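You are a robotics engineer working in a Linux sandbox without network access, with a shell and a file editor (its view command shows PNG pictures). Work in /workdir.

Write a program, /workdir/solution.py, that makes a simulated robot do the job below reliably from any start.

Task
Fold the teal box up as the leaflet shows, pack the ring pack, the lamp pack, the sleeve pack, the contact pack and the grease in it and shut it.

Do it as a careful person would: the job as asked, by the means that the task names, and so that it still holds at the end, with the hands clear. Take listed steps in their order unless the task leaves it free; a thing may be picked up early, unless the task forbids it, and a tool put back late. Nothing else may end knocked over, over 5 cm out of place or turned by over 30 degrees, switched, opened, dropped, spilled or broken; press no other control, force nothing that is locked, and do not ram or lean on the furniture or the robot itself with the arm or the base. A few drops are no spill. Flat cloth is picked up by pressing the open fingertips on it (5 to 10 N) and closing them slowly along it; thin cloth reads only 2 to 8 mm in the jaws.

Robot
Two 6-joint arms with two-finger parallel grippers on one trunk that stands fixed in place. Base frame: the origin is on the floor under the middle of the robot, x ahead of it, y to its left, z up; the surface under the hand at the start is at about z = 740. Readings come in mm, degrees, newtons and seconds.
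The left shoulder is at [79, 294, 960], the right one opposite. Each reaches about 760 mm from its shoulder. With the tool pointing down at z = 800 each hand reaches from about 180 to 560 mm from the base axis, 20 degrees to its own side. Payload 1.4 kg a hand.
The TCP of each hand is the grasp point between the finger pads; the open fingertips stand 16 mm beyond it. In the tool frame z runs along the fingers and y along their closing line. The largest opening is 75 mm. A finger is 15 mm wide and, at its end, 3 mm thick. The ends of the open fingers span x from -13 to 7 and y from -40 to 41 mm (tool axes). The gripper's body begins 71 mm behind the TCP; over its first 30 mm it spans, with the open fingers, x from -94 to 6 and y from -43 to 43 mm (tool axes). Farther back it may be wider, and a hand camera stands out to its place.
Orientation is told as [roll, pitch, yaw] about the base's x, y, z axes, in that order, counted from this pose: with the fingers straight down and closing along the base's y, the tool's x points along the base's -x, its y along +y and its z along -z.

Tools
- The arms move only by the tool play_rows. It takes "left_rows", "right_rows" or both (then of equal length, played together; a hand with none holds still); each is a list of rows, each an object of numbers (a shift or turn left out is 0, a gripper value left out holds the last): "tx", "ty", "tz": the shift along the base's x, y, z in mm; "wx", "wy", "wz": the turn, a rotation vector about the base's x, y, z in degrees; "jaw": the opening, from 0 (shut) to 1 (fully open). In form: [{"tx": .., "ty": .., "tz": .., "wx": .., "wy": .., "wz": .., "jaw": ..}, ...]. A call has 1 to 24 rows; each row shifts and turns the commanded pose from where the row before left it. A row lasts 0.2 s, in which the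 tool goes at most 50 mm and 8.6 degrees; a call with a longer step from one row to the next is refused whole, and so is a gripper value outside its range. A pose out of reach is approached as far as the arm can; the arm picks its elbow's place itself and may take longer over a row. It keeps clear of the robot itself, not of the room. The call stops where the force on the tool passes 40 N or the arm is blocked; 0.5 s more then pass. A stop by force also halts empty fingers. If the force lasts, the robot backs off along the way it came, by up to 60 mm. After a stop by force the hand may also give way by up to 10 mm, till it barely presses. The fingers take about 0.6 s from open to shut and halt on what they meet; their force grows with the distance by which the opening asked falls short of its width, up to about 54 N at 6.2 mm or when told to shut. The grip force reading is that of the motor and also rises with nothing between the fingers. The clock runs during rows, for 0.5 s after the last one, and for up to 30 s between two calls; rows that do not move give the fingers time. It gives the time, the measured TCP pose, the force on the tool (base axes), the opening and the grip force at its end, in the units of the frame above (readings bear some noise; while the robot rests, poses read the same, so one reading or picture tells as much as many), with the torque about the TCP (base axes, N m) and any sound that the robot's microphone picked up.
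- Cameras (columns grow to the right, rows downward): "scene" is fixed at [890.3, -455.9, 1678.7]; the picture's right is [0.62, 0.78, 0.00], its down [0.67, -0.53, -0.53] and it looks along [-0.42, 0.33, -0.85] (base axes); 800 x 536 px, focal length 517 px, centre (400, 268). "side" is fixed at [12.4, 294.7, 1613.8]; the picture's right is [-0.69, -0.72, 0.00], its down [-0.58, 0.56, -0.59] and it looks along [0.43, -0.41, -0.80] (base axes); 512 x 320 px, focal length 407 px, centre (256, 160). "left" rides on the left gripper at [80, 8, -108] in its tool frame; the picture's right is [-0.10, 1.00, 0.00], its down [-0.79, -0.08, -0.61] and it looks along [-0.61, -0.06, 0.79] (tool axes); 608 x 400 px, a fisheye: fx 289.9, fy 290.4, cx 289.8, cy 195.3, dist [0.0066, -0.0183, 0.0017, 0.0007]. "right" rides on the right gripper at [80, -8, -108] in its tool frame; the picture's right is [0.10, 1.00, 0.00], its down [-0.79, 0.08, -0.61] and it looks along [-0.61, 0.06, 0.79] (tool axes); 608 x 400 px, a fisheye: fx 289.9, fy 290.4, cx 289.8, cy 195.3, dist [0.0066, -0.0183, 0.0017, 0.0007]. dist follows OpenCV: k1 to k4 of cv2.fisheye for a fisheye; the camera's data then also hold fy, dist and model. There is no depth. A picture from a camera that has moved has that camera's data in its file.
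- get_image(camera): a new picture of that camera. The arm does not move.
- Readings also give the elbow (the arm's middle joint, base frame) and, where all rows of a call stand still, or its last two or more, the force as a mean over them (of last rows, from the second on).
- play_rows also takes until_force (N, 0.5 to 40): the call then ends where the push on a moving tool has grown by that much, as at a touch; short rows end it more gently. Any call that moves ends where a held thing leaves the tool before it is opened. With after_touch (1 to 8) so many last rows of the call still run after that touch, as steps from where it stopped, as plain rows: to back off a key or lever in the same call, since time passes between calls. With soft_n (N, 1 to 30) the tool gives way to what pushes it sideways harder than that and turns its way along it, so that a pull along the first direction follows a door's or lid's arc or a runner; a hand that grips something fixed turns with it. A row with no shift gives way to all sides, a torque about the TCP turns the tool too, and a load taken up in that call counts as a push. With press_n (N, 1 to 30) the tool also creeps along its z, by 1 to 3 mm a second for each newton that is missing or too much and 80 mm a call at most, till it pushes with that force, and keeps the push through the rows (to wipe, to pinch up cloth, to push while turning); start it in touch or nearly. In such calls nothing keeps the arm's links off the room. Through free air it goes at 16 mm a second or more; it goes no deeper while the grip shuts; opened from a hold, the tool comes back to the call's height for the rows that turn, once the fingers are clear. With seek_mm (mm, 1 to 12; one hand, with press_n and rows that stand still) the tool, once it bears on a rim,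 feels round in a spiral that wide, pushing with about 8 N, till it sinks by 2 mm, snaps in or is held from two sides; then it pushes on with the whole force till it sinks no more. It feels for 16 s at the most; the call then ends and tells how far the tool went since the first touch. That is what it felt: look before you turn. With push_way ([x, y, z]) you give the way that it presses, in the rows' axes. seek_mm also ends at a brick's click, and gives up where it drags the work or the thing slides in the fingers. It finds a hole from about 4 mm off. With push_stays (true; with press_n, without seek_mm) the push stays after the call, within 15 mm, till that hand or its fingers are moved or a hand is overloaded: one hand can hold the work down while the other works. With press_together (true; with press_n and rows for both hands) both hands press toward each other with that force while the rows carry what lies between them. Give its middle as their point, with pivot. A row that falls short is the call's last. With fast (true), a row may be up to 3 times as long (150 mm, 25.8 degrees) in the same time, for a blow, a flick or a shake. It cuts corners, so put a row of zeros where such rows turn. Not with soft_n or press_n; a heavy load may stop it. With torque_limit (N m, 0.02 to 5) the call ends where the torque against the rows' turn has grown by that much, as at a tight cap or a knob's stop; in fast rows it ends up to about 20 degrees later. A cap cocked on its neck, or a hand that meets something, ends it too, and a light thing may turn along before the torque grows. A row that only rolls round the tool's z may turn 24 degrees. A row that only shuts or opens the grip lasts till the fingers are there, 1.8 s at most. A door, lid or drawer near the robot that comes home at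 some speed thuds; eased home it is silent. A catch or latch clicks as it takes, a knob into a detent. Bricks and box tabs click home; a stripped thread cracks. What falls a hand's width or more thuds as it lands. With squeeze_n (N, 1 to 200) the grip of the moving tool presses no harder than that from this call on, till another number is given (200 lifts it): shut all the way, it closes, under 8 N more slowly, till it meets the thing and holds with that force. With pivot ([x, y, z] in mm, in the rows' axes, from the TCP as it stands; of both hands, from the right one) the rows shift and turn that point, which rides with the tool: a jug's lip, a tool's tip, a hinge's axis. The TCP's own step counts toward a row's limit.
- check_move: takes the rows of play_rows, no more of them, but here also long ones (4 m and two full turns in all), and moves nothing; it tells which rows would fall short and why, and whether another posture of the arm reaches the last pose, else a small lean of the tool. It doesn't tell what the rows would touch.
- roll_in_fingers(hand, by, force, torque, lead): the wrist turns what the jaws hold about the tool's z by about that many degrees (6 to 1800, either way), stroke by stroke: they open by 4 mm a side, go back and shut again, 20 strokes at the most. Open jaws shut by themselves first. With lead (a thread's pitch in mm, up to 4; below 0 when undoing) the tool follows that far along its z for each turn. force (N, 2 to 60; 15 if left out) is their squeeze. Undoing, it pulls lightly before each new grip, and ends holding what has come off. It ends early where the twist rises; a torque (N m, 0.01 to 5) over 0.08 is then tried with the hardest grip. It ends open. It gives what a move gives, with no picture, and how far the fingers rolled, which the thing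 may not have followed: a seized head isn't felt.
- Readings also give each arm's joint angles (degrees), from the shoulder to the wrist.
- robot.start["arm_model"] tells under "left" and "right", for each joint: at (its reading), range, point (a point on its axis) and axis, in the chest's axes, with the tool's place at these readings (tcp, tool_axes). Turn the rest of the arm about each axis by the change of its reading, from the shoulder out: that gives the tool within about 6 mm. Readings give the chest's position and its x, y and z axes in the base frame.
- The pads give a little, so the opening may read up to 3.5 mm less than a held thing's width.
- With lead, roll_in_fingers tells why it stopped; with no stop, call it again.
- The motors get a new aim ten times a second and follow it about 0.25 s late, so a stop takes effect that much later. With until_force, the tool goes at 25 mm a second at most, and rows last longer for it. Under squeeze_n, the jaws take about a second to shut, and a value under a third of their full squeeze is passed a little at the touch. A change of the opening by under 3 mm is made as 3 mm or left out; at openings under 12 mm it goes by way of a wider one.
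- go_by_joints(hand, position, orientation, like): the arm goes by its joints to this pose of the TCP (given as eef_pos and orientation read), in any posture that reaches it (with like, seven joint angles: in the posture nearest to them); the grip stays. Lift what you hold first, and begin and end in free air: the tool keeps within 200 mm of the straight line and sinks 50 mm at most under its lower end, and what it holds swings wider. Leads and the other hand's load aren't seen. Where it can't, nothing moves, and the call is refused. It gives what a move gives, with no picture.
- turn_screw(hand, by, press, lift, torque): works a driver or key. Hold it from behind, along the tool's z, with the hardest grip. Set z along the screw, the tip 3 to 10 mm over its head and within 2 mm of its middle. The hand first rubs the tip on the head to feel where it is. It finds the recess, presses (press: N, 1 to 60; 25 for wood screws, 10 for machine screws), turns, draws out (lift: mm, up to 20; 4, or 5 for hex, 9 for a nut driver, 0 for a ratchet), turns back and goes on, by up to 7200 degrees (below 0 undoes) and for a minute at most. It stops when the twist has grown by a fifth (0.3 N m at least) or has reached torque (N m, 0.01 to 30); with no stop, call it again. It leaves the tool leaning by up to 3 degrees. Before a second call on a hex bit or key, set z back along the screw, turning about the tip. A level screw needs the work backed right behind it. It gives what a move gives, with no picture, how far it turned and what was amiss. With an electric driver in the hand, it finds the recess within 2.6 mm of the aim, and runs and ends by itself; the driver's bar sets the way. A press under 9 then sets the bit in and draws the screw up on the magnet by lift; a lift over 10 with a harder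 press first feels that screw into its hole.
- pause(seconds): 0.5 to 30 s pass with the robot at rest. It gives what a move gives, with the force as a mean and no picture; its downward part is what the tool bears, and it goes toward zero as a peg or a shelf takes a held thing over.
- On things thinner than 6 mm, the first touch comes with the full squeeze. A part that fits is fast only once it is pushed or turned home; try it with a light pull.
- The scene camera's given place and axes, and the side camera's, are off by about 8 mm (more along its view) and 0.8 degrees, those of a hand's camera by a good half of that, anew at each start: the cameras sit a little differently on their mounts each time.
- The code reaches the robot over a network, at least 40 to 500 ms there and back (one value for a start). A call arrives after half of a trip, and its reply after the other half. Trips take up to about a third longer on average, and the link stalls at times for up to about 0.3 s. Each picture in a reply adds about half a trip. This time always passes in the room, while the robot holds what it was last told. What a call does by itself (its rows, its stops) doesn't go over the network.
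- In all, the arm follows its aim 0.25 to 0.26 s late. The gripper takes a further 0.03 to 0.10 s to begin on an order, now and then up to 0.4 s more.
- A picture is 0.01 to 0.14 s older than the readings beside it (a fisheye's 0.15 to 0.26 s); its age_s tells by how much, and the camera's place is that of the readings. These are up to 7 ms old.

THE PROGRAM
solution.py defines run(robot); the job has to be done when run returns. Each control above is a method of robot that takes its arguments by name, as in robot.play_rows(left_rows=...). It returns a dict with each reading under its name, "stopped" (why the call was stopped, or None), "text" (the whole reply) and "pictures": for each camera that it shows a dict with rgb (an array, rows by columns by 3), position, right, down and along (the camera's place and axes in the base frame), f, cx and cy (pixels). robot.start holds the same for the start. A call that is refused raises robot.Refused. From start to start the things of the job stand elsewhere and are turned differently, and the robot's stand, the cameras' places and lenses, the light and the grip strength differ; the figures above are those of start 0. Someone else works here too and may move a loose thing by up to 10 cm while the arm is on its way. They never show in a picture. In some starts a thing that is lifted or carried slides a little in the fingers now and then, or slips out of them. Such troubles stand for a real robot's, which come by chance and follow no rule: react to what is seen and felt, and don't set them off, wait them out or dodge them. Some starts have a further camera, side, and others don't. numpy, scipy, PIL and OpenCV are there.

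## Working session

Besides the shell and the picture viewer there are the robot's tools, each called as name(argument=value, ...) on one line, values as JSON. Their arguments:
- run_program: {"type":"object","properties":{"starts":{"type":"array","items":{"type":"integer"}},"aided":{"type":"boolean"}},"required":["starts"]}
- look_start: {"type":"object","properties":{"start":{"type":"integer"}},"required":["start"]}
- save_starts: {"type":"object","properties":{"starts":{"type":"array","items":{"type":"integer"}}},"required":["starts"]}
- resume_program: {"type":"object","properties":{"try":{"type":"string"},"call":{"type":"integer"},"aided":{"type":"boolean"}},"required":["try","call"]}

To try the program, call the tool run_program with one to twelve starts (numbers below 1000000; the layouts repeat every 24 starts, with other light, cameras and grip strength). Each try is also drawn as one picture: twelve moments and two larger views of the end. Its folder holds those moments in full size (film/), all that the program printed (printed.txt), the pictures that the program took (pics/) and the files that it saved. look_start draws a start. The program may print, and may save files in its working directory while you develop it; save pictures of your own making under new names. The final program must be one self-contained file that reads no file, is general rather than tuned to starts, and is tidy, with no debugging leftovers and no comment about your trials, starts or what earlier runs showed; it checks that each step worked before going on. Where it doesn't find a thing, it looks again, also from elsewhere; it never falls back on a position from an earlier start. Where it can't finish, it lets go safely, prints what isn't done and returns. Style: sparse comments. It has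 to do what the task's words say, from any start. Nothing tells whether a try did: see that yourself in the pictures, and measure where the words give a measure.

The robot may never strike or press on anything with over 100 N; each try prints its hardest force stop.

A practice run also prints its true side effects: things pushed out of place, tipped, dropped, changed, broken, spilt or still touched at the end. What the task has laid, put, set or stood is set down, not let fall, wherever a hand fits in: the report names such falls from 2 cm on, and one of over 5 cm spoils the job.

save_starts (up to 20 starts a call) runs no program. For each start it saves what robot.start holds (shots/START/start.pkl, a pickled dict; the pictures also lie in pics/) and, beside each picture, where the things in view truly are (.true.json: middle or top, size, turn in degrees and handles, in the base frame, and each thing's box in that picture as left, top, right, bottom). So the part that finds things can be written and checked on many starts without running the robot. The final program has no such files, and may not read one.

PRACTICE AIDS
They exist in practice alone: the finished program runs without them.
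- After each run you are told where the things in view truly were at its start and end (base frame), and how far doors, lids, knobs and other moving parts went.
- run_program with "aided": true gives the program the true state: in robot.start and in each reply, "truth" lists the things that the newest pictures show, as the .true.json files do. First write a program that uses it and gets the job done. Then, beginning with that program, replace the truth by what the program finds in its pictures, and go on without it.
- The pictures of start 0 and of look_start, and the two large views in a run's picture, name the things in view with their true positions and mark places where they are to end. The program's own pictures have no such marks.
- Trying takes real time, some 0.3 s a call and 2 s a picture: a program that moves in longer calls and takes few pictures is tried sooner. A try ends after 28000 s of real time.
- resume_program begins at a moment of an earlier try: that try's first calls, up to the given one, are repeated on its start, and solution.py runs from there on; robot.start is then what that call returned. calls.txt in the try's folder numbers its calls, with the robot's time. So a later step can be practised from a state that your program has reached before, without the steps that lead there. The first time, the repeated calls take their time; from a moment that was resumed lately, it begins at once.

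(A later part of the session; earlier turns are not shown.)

View /workdir/view/m0.png

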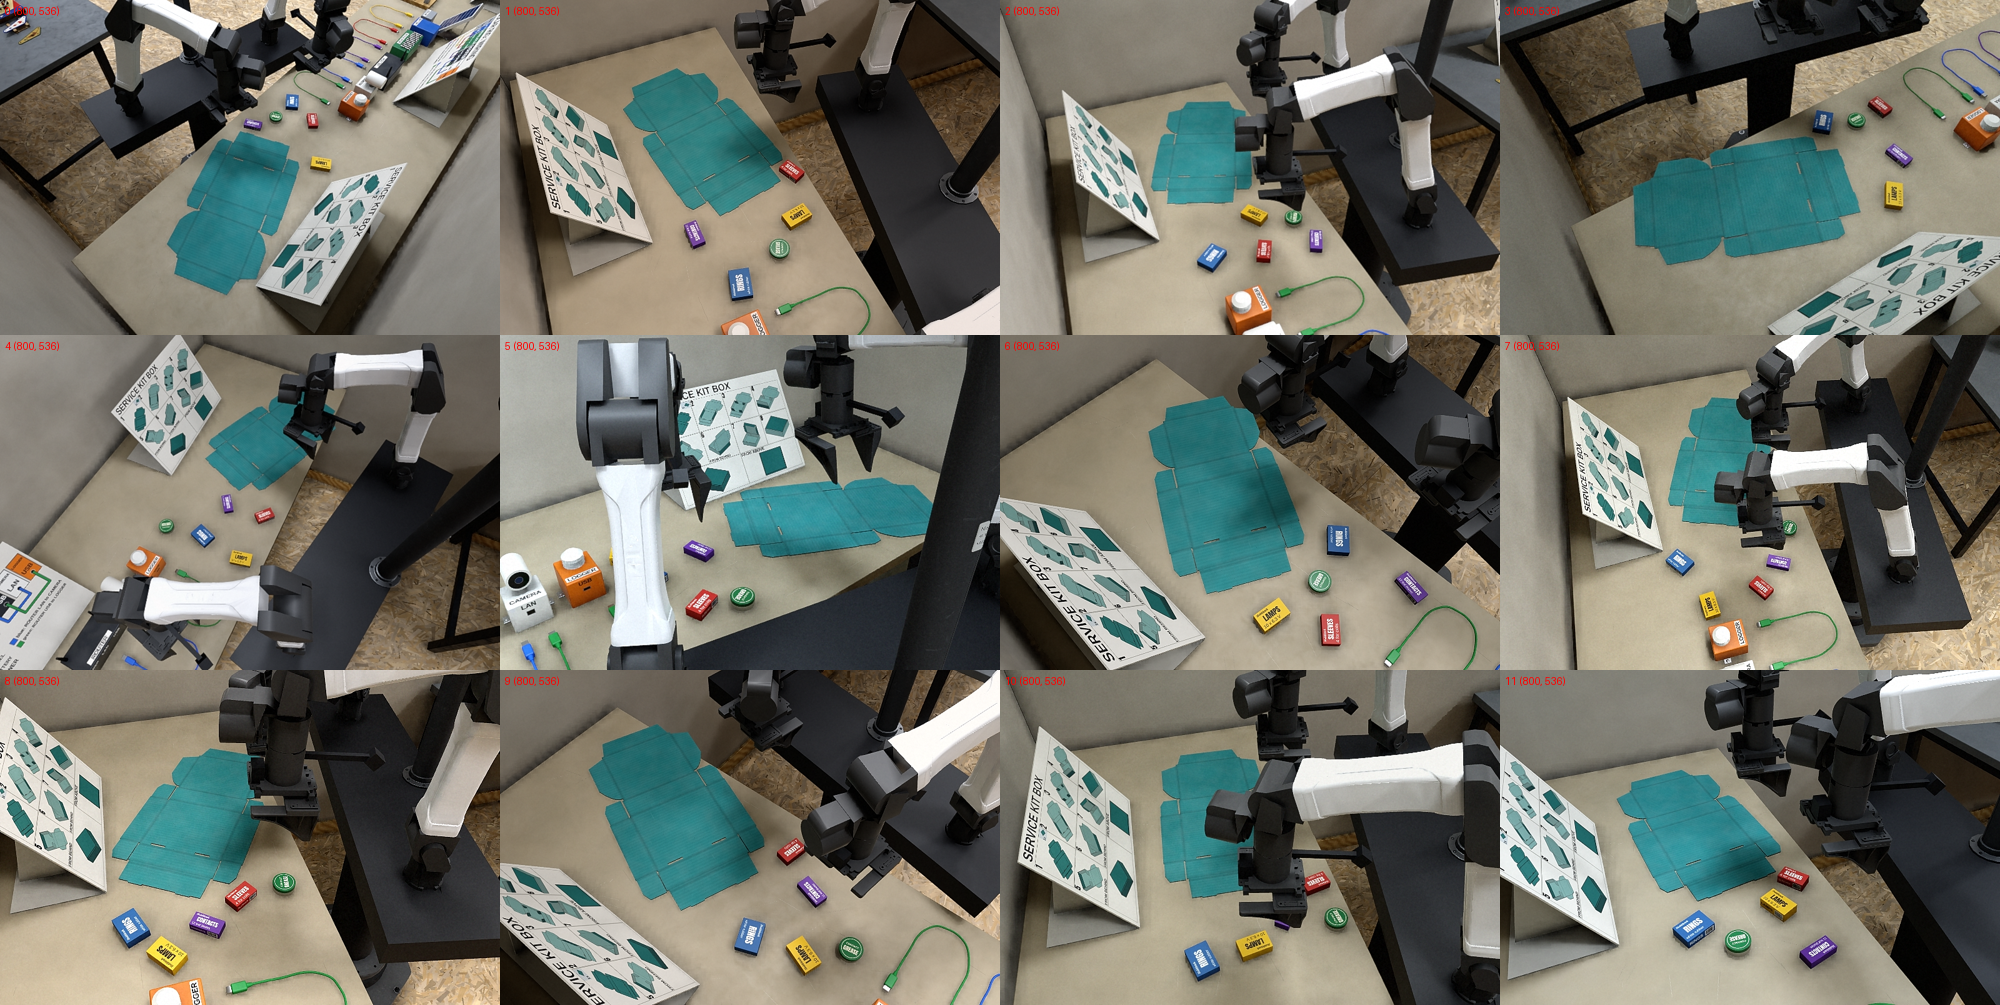

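View /workdir/view/m1.png

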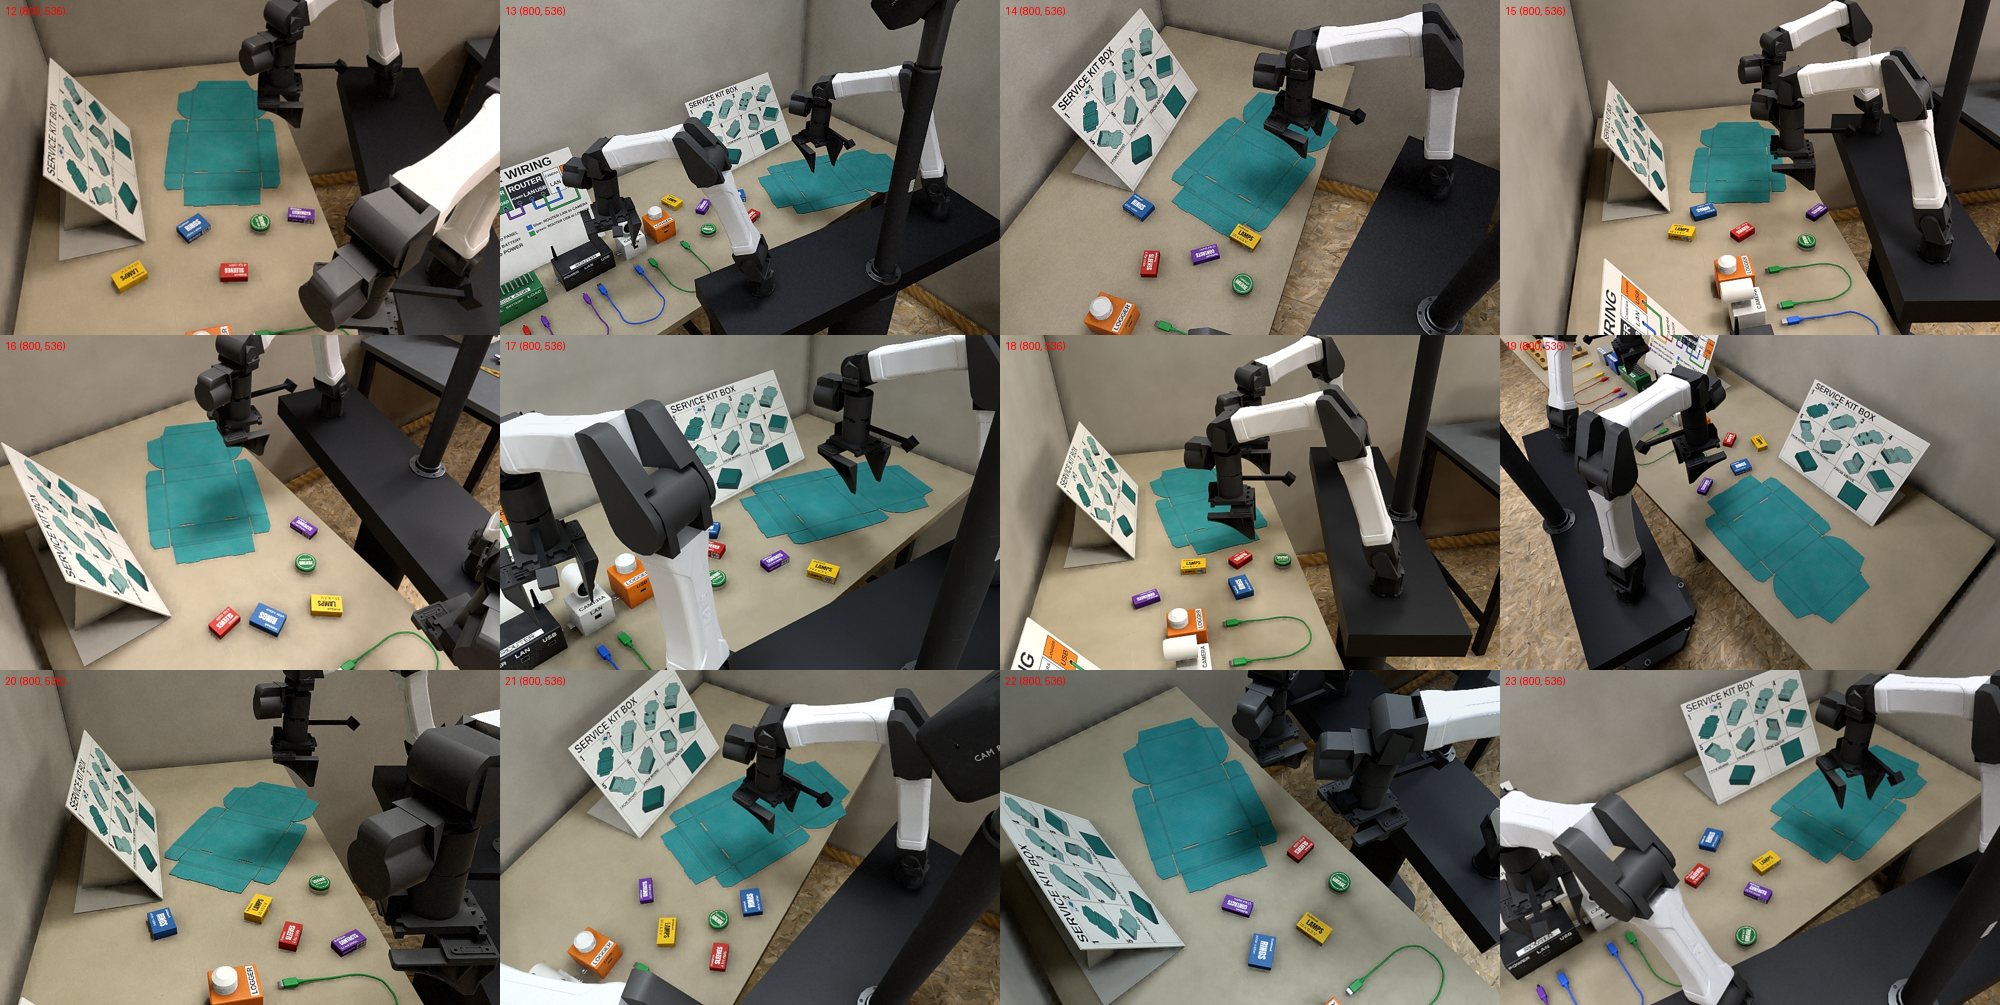

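```bash
cd /workdir; python3 -c "
from PIL import Image
im=Image.open('shots/21/pics/000_scene.png').crop((100,0,380,270)).resize((1120,1080),Image.LANCZOS); im.save('view/a.png')
im=Image.open('shots/23/pics/000_scene.png').crop((280,0,540,220)).resize((1300,1100),Image.LANCZOS); im.save('view/b.png')
"
cat > geo.py <<'E'
import os,json,numpy as np,collections
acc=collections.defaultdict(list)
for i in range(24):
    T={}
    for f in os.listdir(f'shots/{i}/pics'):
        if f.endswith('true.json'):
            for t in json.load(open(f'shots/{i}/pics/'+f))['things']: T[t['name']]=t
    b=T['teal box']; a=np.radians(b['yaw']); R=np.array([[np.cos(a),-np.sin(a),0],[np.sin(a),np.cos(a),0],[0,0,1]]); c=np.array(b['centre']); c[2]=740
    for n,t in T.items():
        if n.startswith('teal box '):
            for k in ('centre','pivot','top'):
                if k in t: acc[n,k].append(R.T@(np.array(t[k])-c))
            if 'handles' in t: acc[n,'handle'].append(R.T@(np.array(t['handles'][0])-c))
            if 'axis' in t: acc[n,'axis'].append(R.T@np.array(t['axis']))
            if 'shut_open' in t: acc[n,'so'].append(np.array(t['shut_open']))
        elif n not in ('teal box',) and 'pack' not in n and n!='grease':
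            p=t.get('centre',t.get('top'))
            acc['~'+n,'abs'].append(np.array(p)); acc['~'+n,'rel'].append(R.T@(np.array(p)-c))
for k in sorted(acc): print(k,len(acc[k]),np.round(np.mean(acc[k],0),1),np.round(np.std(acc[k],0),1))
E
python3 geo.py; ls shots/*/pics/000_side.png | wc -l
```

```text
('teal box back wall', 'axis') 7 [ 1. -0.  0.] [0. 0. 0.]
('teal box back wall', 'centre') 7 [-1.000e-01  1.132e+02  1.000e+00] [0.6 0.4 0. ]
('teal box back wall', 'pivot') 7 [-0.  86.4  1. ] [0.6 0.3 0. ]
('teal box back wall', 'so') 7 [90.  0.] [0. 0.]
('teal box front wall', 'axis') 21 [-1. -0.  0.] [0. 0. 0.]
('teal box front wall', 'centre') 21 [ 1.000e-01 -1.132e+02  1.000e+00] [0.7 0.4 0. ]
('teal box front wall', 'pivot') 21 [  0.2 -86.8   1. ] [0.7 0.4 0. ]
('teal box front wall', 'so') 21 [90.  0.] [0. 0.]
('teal box inner wall', 'axis') 11 [-1. -0.  0.] [0. 0. 0.]
('teal box inner wall', 'centre') 11 [  -0.3 -172.6    1. ] [1.2 0.5 0. ]
('teal box inner wall', 'handle') 11 [-1.000e-01 -1.909e+02  1.000e+00] [1.4 0.3 0. ]
('teal box inner wall', 'pivot') 11 [  -0.2 -146.5    1. ] [1.1 0.4 0. ]
('teal box inner wall', 'so') 11 [90.  0.] [0. 0.]
('teal box inside', 'top') 24 [0.  1.7 3. ] [0.4 0.5 0. ]
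('teal box left front ear', 'axis') 2 [-1.  0.  0.] [0. 0. 0.]
('teal box left front ear', 'centre') 2 [-127.8 -112.4    1. ] [0.3 0.3 0. ]
('teal box left front ear', 'handle') 2 [-117.3 -134.7    1. ] [0.1 0.2 0. ]
('teal box left front ear', 'pivot') 2 [-128.9  -82.7    1. ] [0.  0.3 0. ]
('teal box left front ear', 'so') 2 [90.  0.] [0. 0.]
('teal box lid', 'axis') 2 [ 1. -0.  0.] [0. 0. 0.]
('teal box lid', 'centre') 2 [-1.000e-01  2.209e+02  1.000e+00] [1.1 0.5 0. ]
('teal box lid', 'pivot') 2 [ -0.2 139.2   1. ] [0.7 0.6 0. ]
('teal box lid', 'so') 2 [90.  0.] [0. 0.]
('teal box right back ear', 'axis') 18 [ 1. -0.  0.] [0. 0. 0.]
('teal box right back ear', 'centre') 18 [127.9 112.5   1. ] [0.5 0.7 0. ]
('teal box right back ear', 'handle') 18 [123.9 135.1   1. ] [0.7 0.7 0. ]
('teal box right back ear', 'pivot') 18 [128.8  83.    1. ] [0.5 0.7 0. ]
('teal box right back ear', 'so') 18 [90.  0.] [0. 0.]
('teal box right front ear', 'axis') 24 [-1. -0.  0.] [0. 0. 0.]
('teal box right front ear', 'centre') 24 [ 128.  -112.6    1. ] [0.8 0.8 0. ]
('teal box right front ear', 'handle') 24 [ 123.7 -135.2    1. ] [0.9 0.8 0. ]
('teal box right front ear', 'pivot') 24 [128.6 -83.2   1. ] [0.5 0.8 0. ]
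('teal box right front ear', 'so') 24 [90.  0.] [0. 0.]
('teal box right lid wing', 'axis') 4 [-0. -1.  0.] [0. 0. 0.]
('teal box right lid wing', 'centre') 4 [117.7 224.4   1. ] [1.  0.9 0. ]
('teal box right lid wing', 'handle') 4 [134.2 237.2   1. ] [0.9 0.6 0. ]
('teal box right lid wing', 'pivot') 4 [ 97.1 221.3   1. ] [0.9 0.5 0. ]
('teal box right lid wing', 'so') 4 [90.  0.] [0. 0.]
('teal box right side', 'axis') 23 [ 0. -1.  0.] [0. 0. 0.]
('teal box right side', 'centre') 23 [128.2  -0.    1. ] [0.4 0.9 0. ]
('teal box right side', 'pivot') 23 [ 1.015e+02 -1.000e-01  1.000e+00] [0.4 0.9 0. ]
('teal box right side', 'so') 23 [90.  0.] [0. 0.]
('teal box wall top', 'axis') 16 [-1. -0.  0.] [0. 0. 0.]
('teal box wall top', 'centre') 16 [-1.000e-01 -1.433e+02  1.000e+00] [0.8 0.4 0. ]
('teal box wall top', 'pivot') 16 [-1.000e-01 -1.397e+02  1.000e+00] [0.8 0.5 0. ]
('teal box wall top', 'so') 16 [90.  0.] [0. 0.]
('~blue patch lead', 'abs') 11 [261.4 469.3 743. ] [20.1 64.6  0. ]
('~blue patch lead', 'rel') 11 [ 276.  -668.3    3. ] [171.3  75.1   0. ]
('~blue patch plug', 'abs') 14 [375.9 460.9 746. ] [14.2 75.3  0. ]
('~blue patch plug', 'rel') 14 [ 166.1 -654.1    6. ] [179.9  54.4   0. ]
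('~green patch lead', 'abs') 18 [285.2 357.4 743. ] [22.  65.5  0. ]
('~green patch lead', 'rel') 18 [ 246.4 -522.5    3. ] [132.  58.   0.]
('~green patch plug', 'abs') 21 [385.6 398.2 745. ] [21.4 71.8  0. ]
('~green patch plug', 'rel') 21 [ 115.4 -581.6    5. ] [147.8  73.3   0. ]
('~purple patch plug', 'abs') 8 [349.6 576.1 746. ] [15.2 63.7  0. ]
('~purple patch plug', 'rel') 8 [ 157.2 -796.4    6. ] [203.   49.6   0. ]
24
```

View /workdir/view/a.png

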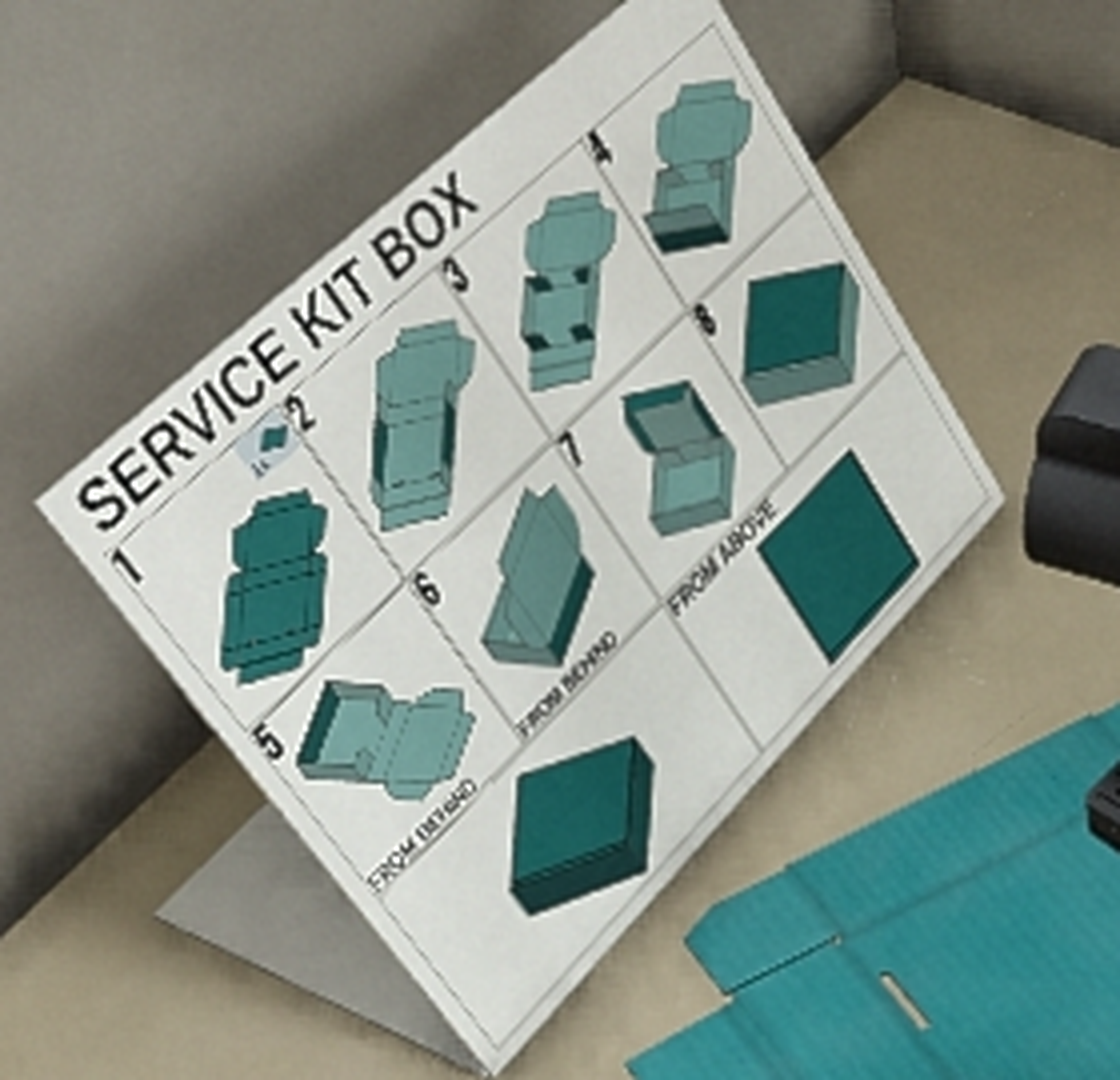

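View /workdir/view/b.png

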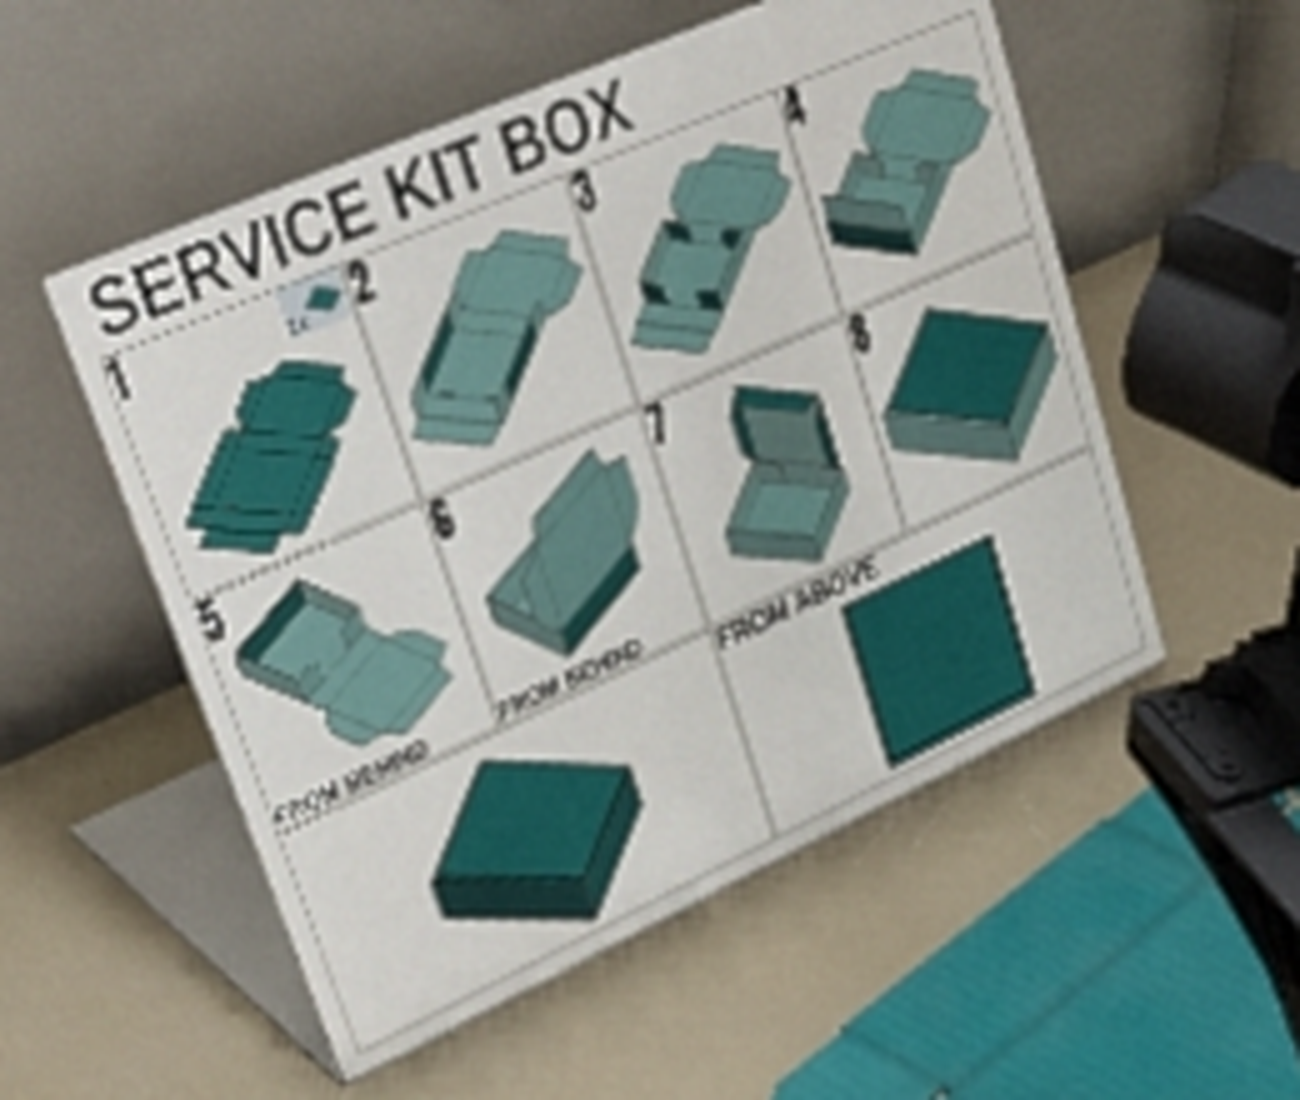

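```bash
cd /workdir; python3 -m pip list 2>/dev/null | head -30; cat > solution.py <<'E'
import os, time, json, sys
import numpy as np
def show(r):
    print({k:(v if k not in('pictures','text','truth','arm_model') else (list(v) if k=='pictures' else '..')) for k,v in r.items()})
def run(robot):
    print(os.getcwd(), sys.path, [m for m in dir(robot) if not m.startswith('_')])
    print(json.dumps(robot.start.get('truth'))[:6000])
    t=time.time()
    r=robot.play_rows(right_rows=[dict(tx=20,ty=-20,tz=10)]*4); print(time.time()-t); print(r['text']); show(r)
    t=time.time()
    r=robot.play_rows(right_rows=[dict(tx=0)]*4); print(time.time()-t); show(r)
    r=robot.play_rows(right_rows=[dict(wy=-4,tx=10)]*5); show(r)
    t=time.time()
    r=robot.get_image(camera='right'); print(time.time()-t); print(r['text']); show(r)
    r=robot.check_move(right_rows=[dict(tx=200,tz=-200)]); print(r['text']); show(r)
    r=robot.pause(seconds=1); print(r['text']); show(r)
E
```

```text
(no output)
```

run_program(starts=[0], aided=true)

```text
start 0: the program ran to its end; ended at 8 s after 6 calls; force stops 0; side effects: none; picture: runs/003_start0/film.png
truly, at the start (base frame, mm): teal box middle [464.0, -137.0, 741.0], turned -149.0 degrees; ring pack middle [296.0, 226.0, 750.0], turned 136.0 degrees; teal box inside top [465.0, -139.0, 743.0], turned -149.0 degrees; lamp pack middle [571.0, 108.0, 751.0], turned -140.0 degrees; sleeve pack middle [414.0, 221.0, 750.0], turned -38.0 degrees; contact pack middle [291.0, 35.0, 749.0], turned 37.0 degrees; grease middle [317.0, 124.0, 750.0], turned 35.0 degrees; teal box right front ear middle [297.0, -107.0, 741.0], turned to -0.0 degrees (shut 90.0, open 0.0); teal box right side middle [355.0, -204.0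, 741.0], turned to 0.0 degrees (shut 90.0, open 0.0); teal box front wall middle [406.0, -40.0, 741.0], turned to -0.0 degrees (shut 90.0, open 0.0); teal box wall top middle [391.0, -15.0, 741.0], turned to -0.0 degrees (shut 90.0, open 0.0); teal box inner wall middle [376.0, 10.0, 741.0], turned to -0.0 degrees (shut 90.0, open 0.0); green patch plug middle [369.0, 333.0, 745.0], turned -78.0 degrees; green patch lead middle [252.0, 367.0, 743.0]; teal box right back ear middle [413.0, -300.0, 741.0], turned to 0.0 degrees (shut 90.0, open 0.0); teal box left front ear middle [516.0, 25.0, 741.0], turned to -0.0 degrees (shut 90.0, open 0.0)
truly, at the end (base frame, mm): teal box middle [464.0, -137.0, 741.0], turned -149.0 degrees; ring pack middle [296.0, 226.0, 750.0], turned 136.0 degrees; teal box inside top [465.0, -139.0, 743.0], turned -149.0 degrees; lamp pack middle [571.0, 108.0, 751.0], turned -140.0 degrees; sleeve pack middle [414.0, 221.0, 750.0], turned -38.0 degrees; contact pack middle [291.0, 35.0, 749.0], turned 37.0 degrees; grease middle [317.0, 124.0, 750.0], turned 35.0 degrees; teal box back wall middle [523.0, -234.0, 741.0], turned to -0.0 degrees (shut 90.0, open 0.0); teal box right side middle [355.0, -204.0, 741.0], turned to 0.0 degrees (shut 90.0, open 0.0); green patch plug middle [369.0, 333.0, 745.0], turned -78.0 degrees; teal box right back ear middle [413.0, -300.0, 741.0], turned to 0.0 degrees (shut 90.0, open 0.0); teal box front wall middle [406.0, -40.0, 741.0], turned to -0.0 degrees (shut 90.0, open 0.0); green patch lead middle [252.0, 367.0, 743.0]; teal box right front ear middle [297.0, -107.0, 741.0], turned to -0.0 degrees (shut 90.0, open 0.0); teal box left side middle [574.0, -71.0, 741.0], turned to 0.0 degrees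 (shut 90.0, open 0.0); teal box wall top middle [391.0, -15.0, 741.0], turned to -0.0 degrees (shut 90.0, open 0.0)
truly, parts that move: teal box right front ear turns from 90 (shut) to 0 (open) degrees: -0 at the start, -0 to -0 on the way, -0 at the end; teal box right side turns from 90 (shut) to 0 (open) degrees: 0 at the start, 0 to 0 on the way, 0 at the end; teal box front wall turns from 90 (shut) to 0 (open) degrees: -0 at the start, -0 to -0 on the way, -0 at the end; teal box wall top turns from 90 (shut) to 0 (open) degrees: -0 at the start, -0 to -0 on the way, -0 at the end; teal box inner wall turns from 90 (shut) to 0 (open) degrees: -0 at the start, -0 to -0 on the way, -0 at the end; teal box right back ear turns from 90 (shut) to 0 (open) degrees: 0 at the start, 0 to 0 on the way, 0 at the end; teal box left front ear turns from 90 (shut) to 0 (open) degrees: -0 at the start, -0 to -0 on the way, -0 at the end; teal box back wall turns from 90 (shut) to 0 (open) degrees: -0 at the start, -0 to -0 on the way, -0 at the end
ight joints allow a turn about the tool's z of": [100.0, -140.0], 'chest position': [0.1, 0.0, 959.9], 'chest axes': [[1.0, 0.0, 0.0], [0.0, 1.0, 0.0], [0.0, 0.0, 1.0]], 'truth': '..', 'pictures': []}
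4.813906908035278
taken
{'stopped': None, 'text': '..', 'taken': '', 'truth': '..', 'pictures': ['right']}
right hand would fall short: row 1 (row 1: the arm can't take that pose from this posture; short by 38.0 mm and 0.0 degrees; no clear posture reaches the last pose from here; it does with the tool turned by [0.0, -15.0, 0.0] degrees about the base axes)
{'stopped': None, 'text': '..', 'right hand would fall short': "row 1 (row 1: the arm can't take that pose from this posture; short by 38.0 mm and 0.0 degrees; no clear posture reaches the last pose from here; it does with the tool turned by [0.0, -15.0, 0.0] degrees about the base axes)", 'truth': '..', 'pictures': []}
time: 8.1
left_eef_pos: [339.9, 207.5, 980.1]
left_orientation: [0.0, -0.8, 0.2]
left_ft_force: [-0.4, 0.0, -0.5]
left_mean force: [-0.2, 0.05, 0.03]
left_ft_torque: [-0.01, 0.01, 0.01]
left_opening: 75.1
left_finger_force: 0.0
left_joint angles: [16.1, 13.4, 0.0, 89.4, 76.5, 90.3, 16.2]
left_elbow: [137.8, 278.0, 1217.1]
right_eef_pos: [446.5, -188.6, 989.5]
right_orientation: [-0.2, -19.8, 0.0]
right_ft_force: [1.9, 0.4, 1.0]
right_mean force: [1.84, 0.36, 0.66]
right_ft_torque: [0.01, 0.05, 0.0]
right_opening: 75.1
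right_finger_force: 0.1
right_joint angles: [16.8, 20.6, 0.0, 77.7, 62.7, 95.8, 15.9]
right_elbow: [168.0, -266.8, 1206.9]
chest position: [0.1, 0.0, 959.9]
chest axes: [[1.0, 0.0, 0.0], [0.0, 1.0, 0.0], [0.0, 0.0, 1.0]]
{'stopped': None, 'text': '..', 'time': 8.1, 'left_eef_pos': [339.9, 207.5, 980.1], 'left_orientation': [0.0, -0.8, 0.2], 'left_ft_force': [-0.4, 0.0, -0.5], 'left_mean force': [-0.2, 0.05, 0.03], 'left_ft_torque': [-0.01, 0.01, 0.01], 'left_opening': 75.1, 'left_finger_force': 0.0, 'left_joint angles': [16.1, 13.4, 0.0, 89.4, 76.5, 90.3, 16.2], 'left_elbow': [137.8, 278.0, 1217.1], 'right_eef_pos': [446.5, -188.6, 989.5], 'right_orientation': [-0.2, -19.8, 0.0], 'right_ft_force': [1.9, 0.4, 1.0], 'right_mean force': [1.84, 0.36, 0.66], 'right_ft_torque': [0.01, 0.05, 0.0], 'right_opening': 75.1, 'right_finger_force': 0.1, 'right_joint angles': [16.8, 20.6, 0.0, 77.7, 62.7, 95.8, 15.9], 'right_elbow': [168.0, -266.8, 1206.9], 'chest position': [0.1, 0.0, 959.9], 'chest axes': [[1.0, 0.0, 0.0], [0.0, 1.0, 0.0], [0.0, 0.0, 1.0]], 'truth': '..', 'pictures': []}
```

```bash
cd /workdir; ls -R runs | head -50; cat runs/003_start0/calls.txt; cut -c1-1500 runs/003_start0/printed.txt | head -40; python3 -c "
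import importlib
for m in 'numpy scipy cv2 PIL mujoco matplotlib numba torch sklearn skimage'.split():
    try: print(m, importlib.import_module(m).__version__)
    except Exception as e: print(m,'no')
"; which gcc g++ cc clang
```

```text
runs:
003_start0

runs/003_start0:
calls.txt
film
film.png
pics
printed.txt
solution.py

runs/003_start0/film:
00_0s.png
01_0s.png
02_0s.png
03_5s.png
04_5s.png
05_5s.png
06_5s.png
07_5s.png
08_5s.png
09_8s.png
10_8s.png
11_8s.png

runs/003_start0/pics:
000_left.json
000_left.png
000_right.json
000_right.png
000_scene.json
000_scene.png
000_side.json
000_side.png
005_right.json
005_right.png
1 1.6 s play_rows
2 3.2 s play_rows
3 5.2 s play_rows
4 5.6 s get_image
5 6.2 s check_move
6 8.1 s pause
[{"name": "teal box", "centre": [464.0, -137.0, 741.0], "size": [203.0, 173.0, 3.0], "yaw": -149.0, "tilt": 0, "foot_top_z": [740.0, 743.0]}, {"name": "ring pack", "centre": [296.0, 226.0, 750.0], "size": [66.0, 48.0, 20.0], "yaw": 136.0, "tilt": 0, "foot_top_z": [740.0, 760.0]}, {"name": "teal box inside", "top": [465.0, -139.0, 743.0], "size": [176.0, 136.0], "yaw": -149.0}, {"name": "lamp pack", "centre": [571.0, 108.0, 751.0], "size": [66.0, 40.0, 22.0], "yaw": -140.0, "tilt": 0, "foot_top_z": [740.0, 762.0]}, {"name": "sleeve pack", "centre": [414.0, 221.0, 750.0], "size": [60.0, 36.0, 20.0], "yaw": -38.0, "tilt": 0, "foot_top_z": [740.0, 760.0]}, {"name": "contact pack", "centre": [291.0, 35.0, 749.0], "size": [64.0, 32.0, 18.0], "yaw": 37.0, "tilt": 0, "foot_top_z": [740.0, 758.0]}, {"name": "grease", "centre": [317.0, 124.0, 750.0], "size": [49.0, 49.0, 21.0], "yaw": 35.0, "tilt": 0, "foot_top_z": [740.0, 761.0]}, {"name": "teal box right front ear", "centre": [297.0, -107.0, 741.0], "handles": [[289.0, -85.0, 741.0]], "moves": "turns",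 "axis": [0.86, 0.52, 0.0], "pivot": [311.0, -133.0, 741.0], "now": -0.0, "shut_open": [90.0, 0.0]}, {"name": "teal box right side", "centre": [355.0, -204.0, 741.0], "moves": "turns", "axis": [-0.52, 0.86, 0.0], "pivot": [378.0, -190.0, 741.0], "now": 0.0, "shut_open": [90.0, 0.0]}, {"name": "teal box front wall", "centre": [406.0, -40.0, 741.0], "moves": "turns", "axis": [0.86, 0.52, 0.0], "pivot": [420.0, -63.0, 741.0], "now": -0.0, 
4.447172164916992
time: 1.6
left_eef_pos: [339.9, 207.6, 980.1]
left_orientation: [0.0, -0.8, 0.2]
left_ft_force: [0.2, 0.1, 0.4]
left_ft_torque: [-0.03, -0.02, -0.02]
left_opening: 75.1
left_finger_force: 0.1
left_joint angles: [16.0, 13.4, 0.0, 89.4, 76.5, 90.3, 16.2]
left_elbow: [137.8, 278.0, 1217.1]
right_eef_pos: [396.9, -189.9, 990.9]
right_orientation: [-0.3, -0.7, -0.1]
right_ft_force: [-9.0, -2.3, -4.2]
right_ft_torque: [-0.04, -0.02, -0.05]
right_opening: 75.1
right_finger_force: 0.1
right_joint angles: [16.3, 28.2, 0.0, 66.6, 84.6, 90.5, 16.4]
right_elbow: [199.0, -259.1, 1193.0]
right joints allow a turn about the tool's z of: [100.0, -140.0]
chest position: [0.1, 0.0, 959.9]
chest axes: [[1.0, 0.0, 0.0], [0.0, 1.0, 0.0], [0.0, 0.0, 1.0]]
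{'stopped': None, 'text': '..', 'time': 1.6, 'left_eef_pos': [339.9, 207.6, 980.1], 'left_orientation': [0.0, -0.8, 0.2], 'left_ft_force': [0.2, 0.1, 0.4], 'left_ft_torque': [-0.03, -0.02, -0.02], 'left_opening': 75.1, 'left_finger_force': 0.1, 'left_joint angles': [16.0, 13.4, 0.0, 89.4, 76.5, 90.3, 16.2], 'left_elbow': [137.8, 278.0, 1217.1], 'right_eef_pos': [396.9, -189.9, 990.9], 'right_orientation': [-0.3, -0.7, -0.1], 'right_ft_force': [-9.0, -2.3, -4.2], 'right_ft_torque': [-0.04, -0.02, -0.05], 'right_opening': 75.1, 'right_finger_force': 0.1, 'right_joint angles': [16.3, 28.2, 0.0, 66.6, 84.6, 90.5, 16.4], 'right_elbow': [199.0, -259.1, 1193.0], "right joints allow a turn about the tool's z of": [100.0, -140.0], 'chest position': [0.1, 0.0, 959.9], 'chest axes': [[1.0, 0.0, 0.0], [0.0, 1.0, 0.0], [0.0, 0.0, 1.0]], 'truth': '..', 'pictures': []}
6.889959096908569
{'stopped': None, 'text': '..', 'time': 3.2, 'left_eef_pos': [339.9, 207.6, 980.1], 'left_orientation': [0.0, -0.8, 0.2], 'left_ft_force': [0.1, -0.2, -0.7], 'left_mean force': [-0.03, 0.18, 0.02], 'left_ft_torque': [-0.02, 0.0, -0.04], 'left_opening': 75.1, 'left_finger_force': 0.0, 'left_joint angles': [16.0, 13.4, 0.0, 89.4, 76.5, 90.3, 16.2], 'left_elbow': [137.8, 278.0, 1217.1], 'right_eef_pos': [397.1, -189.5, 991.0], 'right_orientation': [-0.3, -0.8, 0.0], 'right_ft_force': [-1.9, -1.3, -0.9], 'right_mean force': [-1.59, -0.38, -0.97], 'right_ft_torque': [0.01, -0.06, 0.01], 'right_opening': 75.1, 'right_finger_force': 0.1, 'right_joint angles': [16.4, 28.2, 0.0, 66.6, 84.5, 90.5, 16.4], 'right_elbow': [199.0, -259.1, 1193.0], "right joints allow a turn about the tool's z of": [100.0, -140.0], 'chest position': [0.1, 0.0, 959.9], 'chest axes': [[1.0, 0.0, 0.0], [0.0, 1.0, 0.0], [0.0, 0.0, 1.0]],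 'truth': '..', 'pictures': []}
{'stopped': None, 'text': '..', 'time': 5.2, 'left_eef_pos': [339.9, 207.5, 980.1], 'left_orientation': [0.0, -0.8, 0.2], 'left_ft_force': [0.1, 0.2, 0.3], 'left_ft_torque': [0.01, -0.03, -0.04], 'left_opening': 75.1, 'left_finger_force': 0.0, 'left_joint angles': [16.1, 13.4, 0.0, 89.4, 76.5, 90.3, 16.2], 'left_elbow': [137.8, 278.0, 1217.1], 'right_eef_pos': [446.6, -188.6, 989.7], 'right_orientation': [-0.2, -19.8, 0.0], 'right_ft_force': [4.2, 1.7, 1.8], 'right_ft_torque': [0.03, 0.07, 0.01], 'right_opening': 75.1, 'right_finger_force': 0.1, 'right_joint angles': [16.8, 20.6, 0.0, 77.7, 62.7, 95.8, 15.9], 'right_elbow': [168.0, -266.8, 1206.9], "right joints allow a turn about the tool's z of": [100.0, -140.0], 'chest position': [0.1, 0.0, 959.9], 'chest axes': [[1.0, 0.0, 0.0], [0.0, 1.0, 0.0], [0.0, 0.0, 1.0]], 'truth': '..', 'pictures': []}
4.813906908035278
taken
{'stopped': None, 'text': '..', 'taken': '', 'truth': '..', 'pictures': ['right']}
right hand would fall short: row 1 (row 1: the arm can't take that pose from this posture; short by 38.0 mm and 0.0 degrees; no clear posture reaches the last pose from here; it does with the tool turned by [0.0, -15.0, 0.0] degrees about the base axes)
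{'stopped': None, 'text': '..', 'right hand would fall short': "row 1 (row 1: the arm can't take that pose from this posture; short by 38.0 mm and 0.0 degrees; no clear posture reaches the last pose from here; it does with the tool turned by [0.0, -15.0, 0.0] degrees about the base axes)", 'truth': '..', 'pictures': []}
time: 8.1
left_eef_pos: [339.9, 207.5, 980.1]
left_orientation: [0.0, -0.8, 0.2]
left_ft_force: [-0.4, 0.0, -0.5]
left_mean force: [-0.2, 0.05, 0.03]
left_ft_torque: [-0.01, 0.01, 0.01]
left_opening: 75.1
left_finger_force: 0.0
numpy 2.3.5
scipy 1.16.1
cv2 4.12.0
PIL 12.3.0
mujoco 3.10.0
matplotlib no
numba no
torch no
sklearn no
skimage nowhich: no gcc in (/usr/local/sbin:/usr/local/bin:/usr/sbin:/usr/bin:/sbin:/bin)
which: no g++ in (/usr/local/sbin:/usr/local/bin:/usr/sbin:/usr/bin:/sbin:/bin)
which: no cc in (/usr/local/sbin:/usr/local/bin:/usr/sbin:/usr/bin:/sbin:/bin)
which: no clang in (/usr/local/sbin:/usr/local/bin:/usr/sbin:/usr/bin:/sbin:/bin)
```

View /workdir/runs/003_start0/film.png

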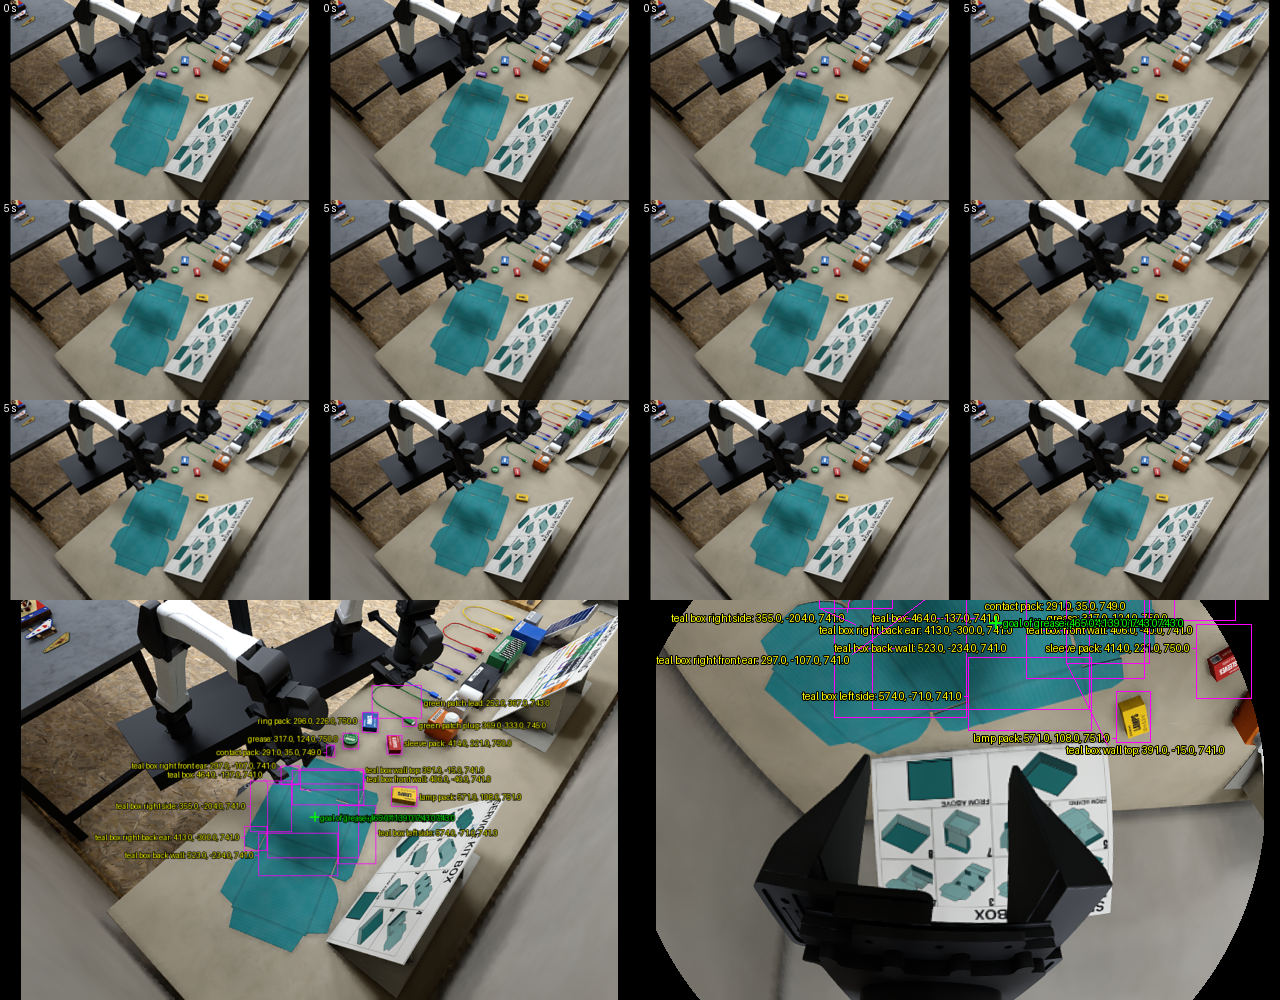

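```bash
cd /workdir; mkdir -p dev; cat > dev/util.py <<'E'
import os,json,pickle,numpy as np,cv2
def truth(i):
    T={}
    for f in os.listdir(f'/workdir/shots/{i}/pics'):
        if f.endswith('true.json'):
            for t in json.load(open(f'/workdir/shots/{i}/pics/'+f))['things']: T[t['name']]=t
    return T
def start(i): return pickle.load(open(f'/workdir/shots/{i}/start.pkl','rb'))
def loadpic(path):
    p=json.load(open(path[:-4]+'.json'))
    for k in ('position','right','down','along','dist'):
        if k in p: p[k]=np.array(p[k])
    p['rgb']=cv2.imread(path)[:,:,::-1].copy()
    return p
def proj(p,X):
    R=np.array([p['right'],p['down'],p['along']]); c=(X-p['position'])@R.T
    if p.get('model')=='fisheye':
        r=np.hypot(c[...,0],c[...,1])+1e-9; t=np.arctan2(r,c[...,2]); k=p['dist']; t2=t*t
        d=t*(1+t2*(k[0]+t2*(k[1]+t2*(k[2]+t2*k[3]))))
        return np.stack([p['cx']+p['f']*d*c[...,0]/r,p['cy']+p['fy']*d*c[...,1]/r],-1)
    return np.stack([p['cx']+p['f']*c[...,0]/c[...,2],p['cy']+p.get('fy',p['f'])*c[...,1]/c[...,2]],-1)
def Rz(a):
    a=np.radians(a); return np.array([[np.cos(a),-np.sin(a),0],[np.sin(a),np.cos(a),0],[0,0,1]])
E
cat > dev/rect.py <<'E'
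from util import *
S=2.0
xs=np.arange(-190,190,1/S); ys=np.arange(-230,390,1/S)
GX,GY=np.meshgrid(xs,ys)
ims=[]
for i in (6,8,9,11,12,22,1,3,20,16,19,0):
    s=start(i); b=truth(i)['teal box']; p=s['pictures']['scene']
    X=np.stack([GX,GY,np.zeros_like(GX)],-1)@Rz(b['yaw']).T+[*b['centre'][:2],742]
    uv=proj(p,X).astype(np.float32)
    im=cv2.remap(p['rgb'],uv[...,0],uv[...,1],cv2.INTER_CUBIC); ims.append(im)
def teal(im):
    f=im.astype(np.float32); return np.clip(((f[...,1]+f[...,2])/2-f[...,0])/(f.sum(-1)/3+10),0,0.6)
ref=teal(ims[0]); out=[]
for im in ims:
    H=np.eye(3,dtype=np.float32)
    for g in (41,15,5):
        _,H=cv2.findTransformECC(ref,teal(im),H,cv2.MOTION_HOMOGRAPHY,(3,100,1e-6),None,g)
    out.append((H,im))
Hm=np.mean([H/H[2,2] for H,_ in out],0)
al=[cv2.warpPerspective(im,H@np.linalg.inv(Hm),im.shape[1::-1],flags=cv2.INTER_CUBIC|cv2.WARP_INVERSE_MAP) for H,im in out]
m=np.mean(al,0).astype(np.uint8)
np.save('/workdir/dev/rect.npy',m)
v=np.clip((m.astype(float)-20)*1.5,0,255).astype(np.uint8)
for x in range(-150,151,50): cv2.putText(v,str(x),(int((x+190)*S)-10,15),0,0.4,(255,0,0)); cv2.line(v,(int((x+190)*S),18),(int((x+190)*S),30),(255,0,0))
for y in range(-200,390,50): cv2.putText(v,str(y),(0,int((y+230)*S)),0,0.4,(255,0,0)); cv2.line(v,(30,int((y+230)*S)),(45,int((y+230)*S)),(255,0,0))
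cv2.imwrite('/workdir/view/a.png',v[:,:,::-1])
E
cd dev; python3 rect.py
```

```text
(no output)
```

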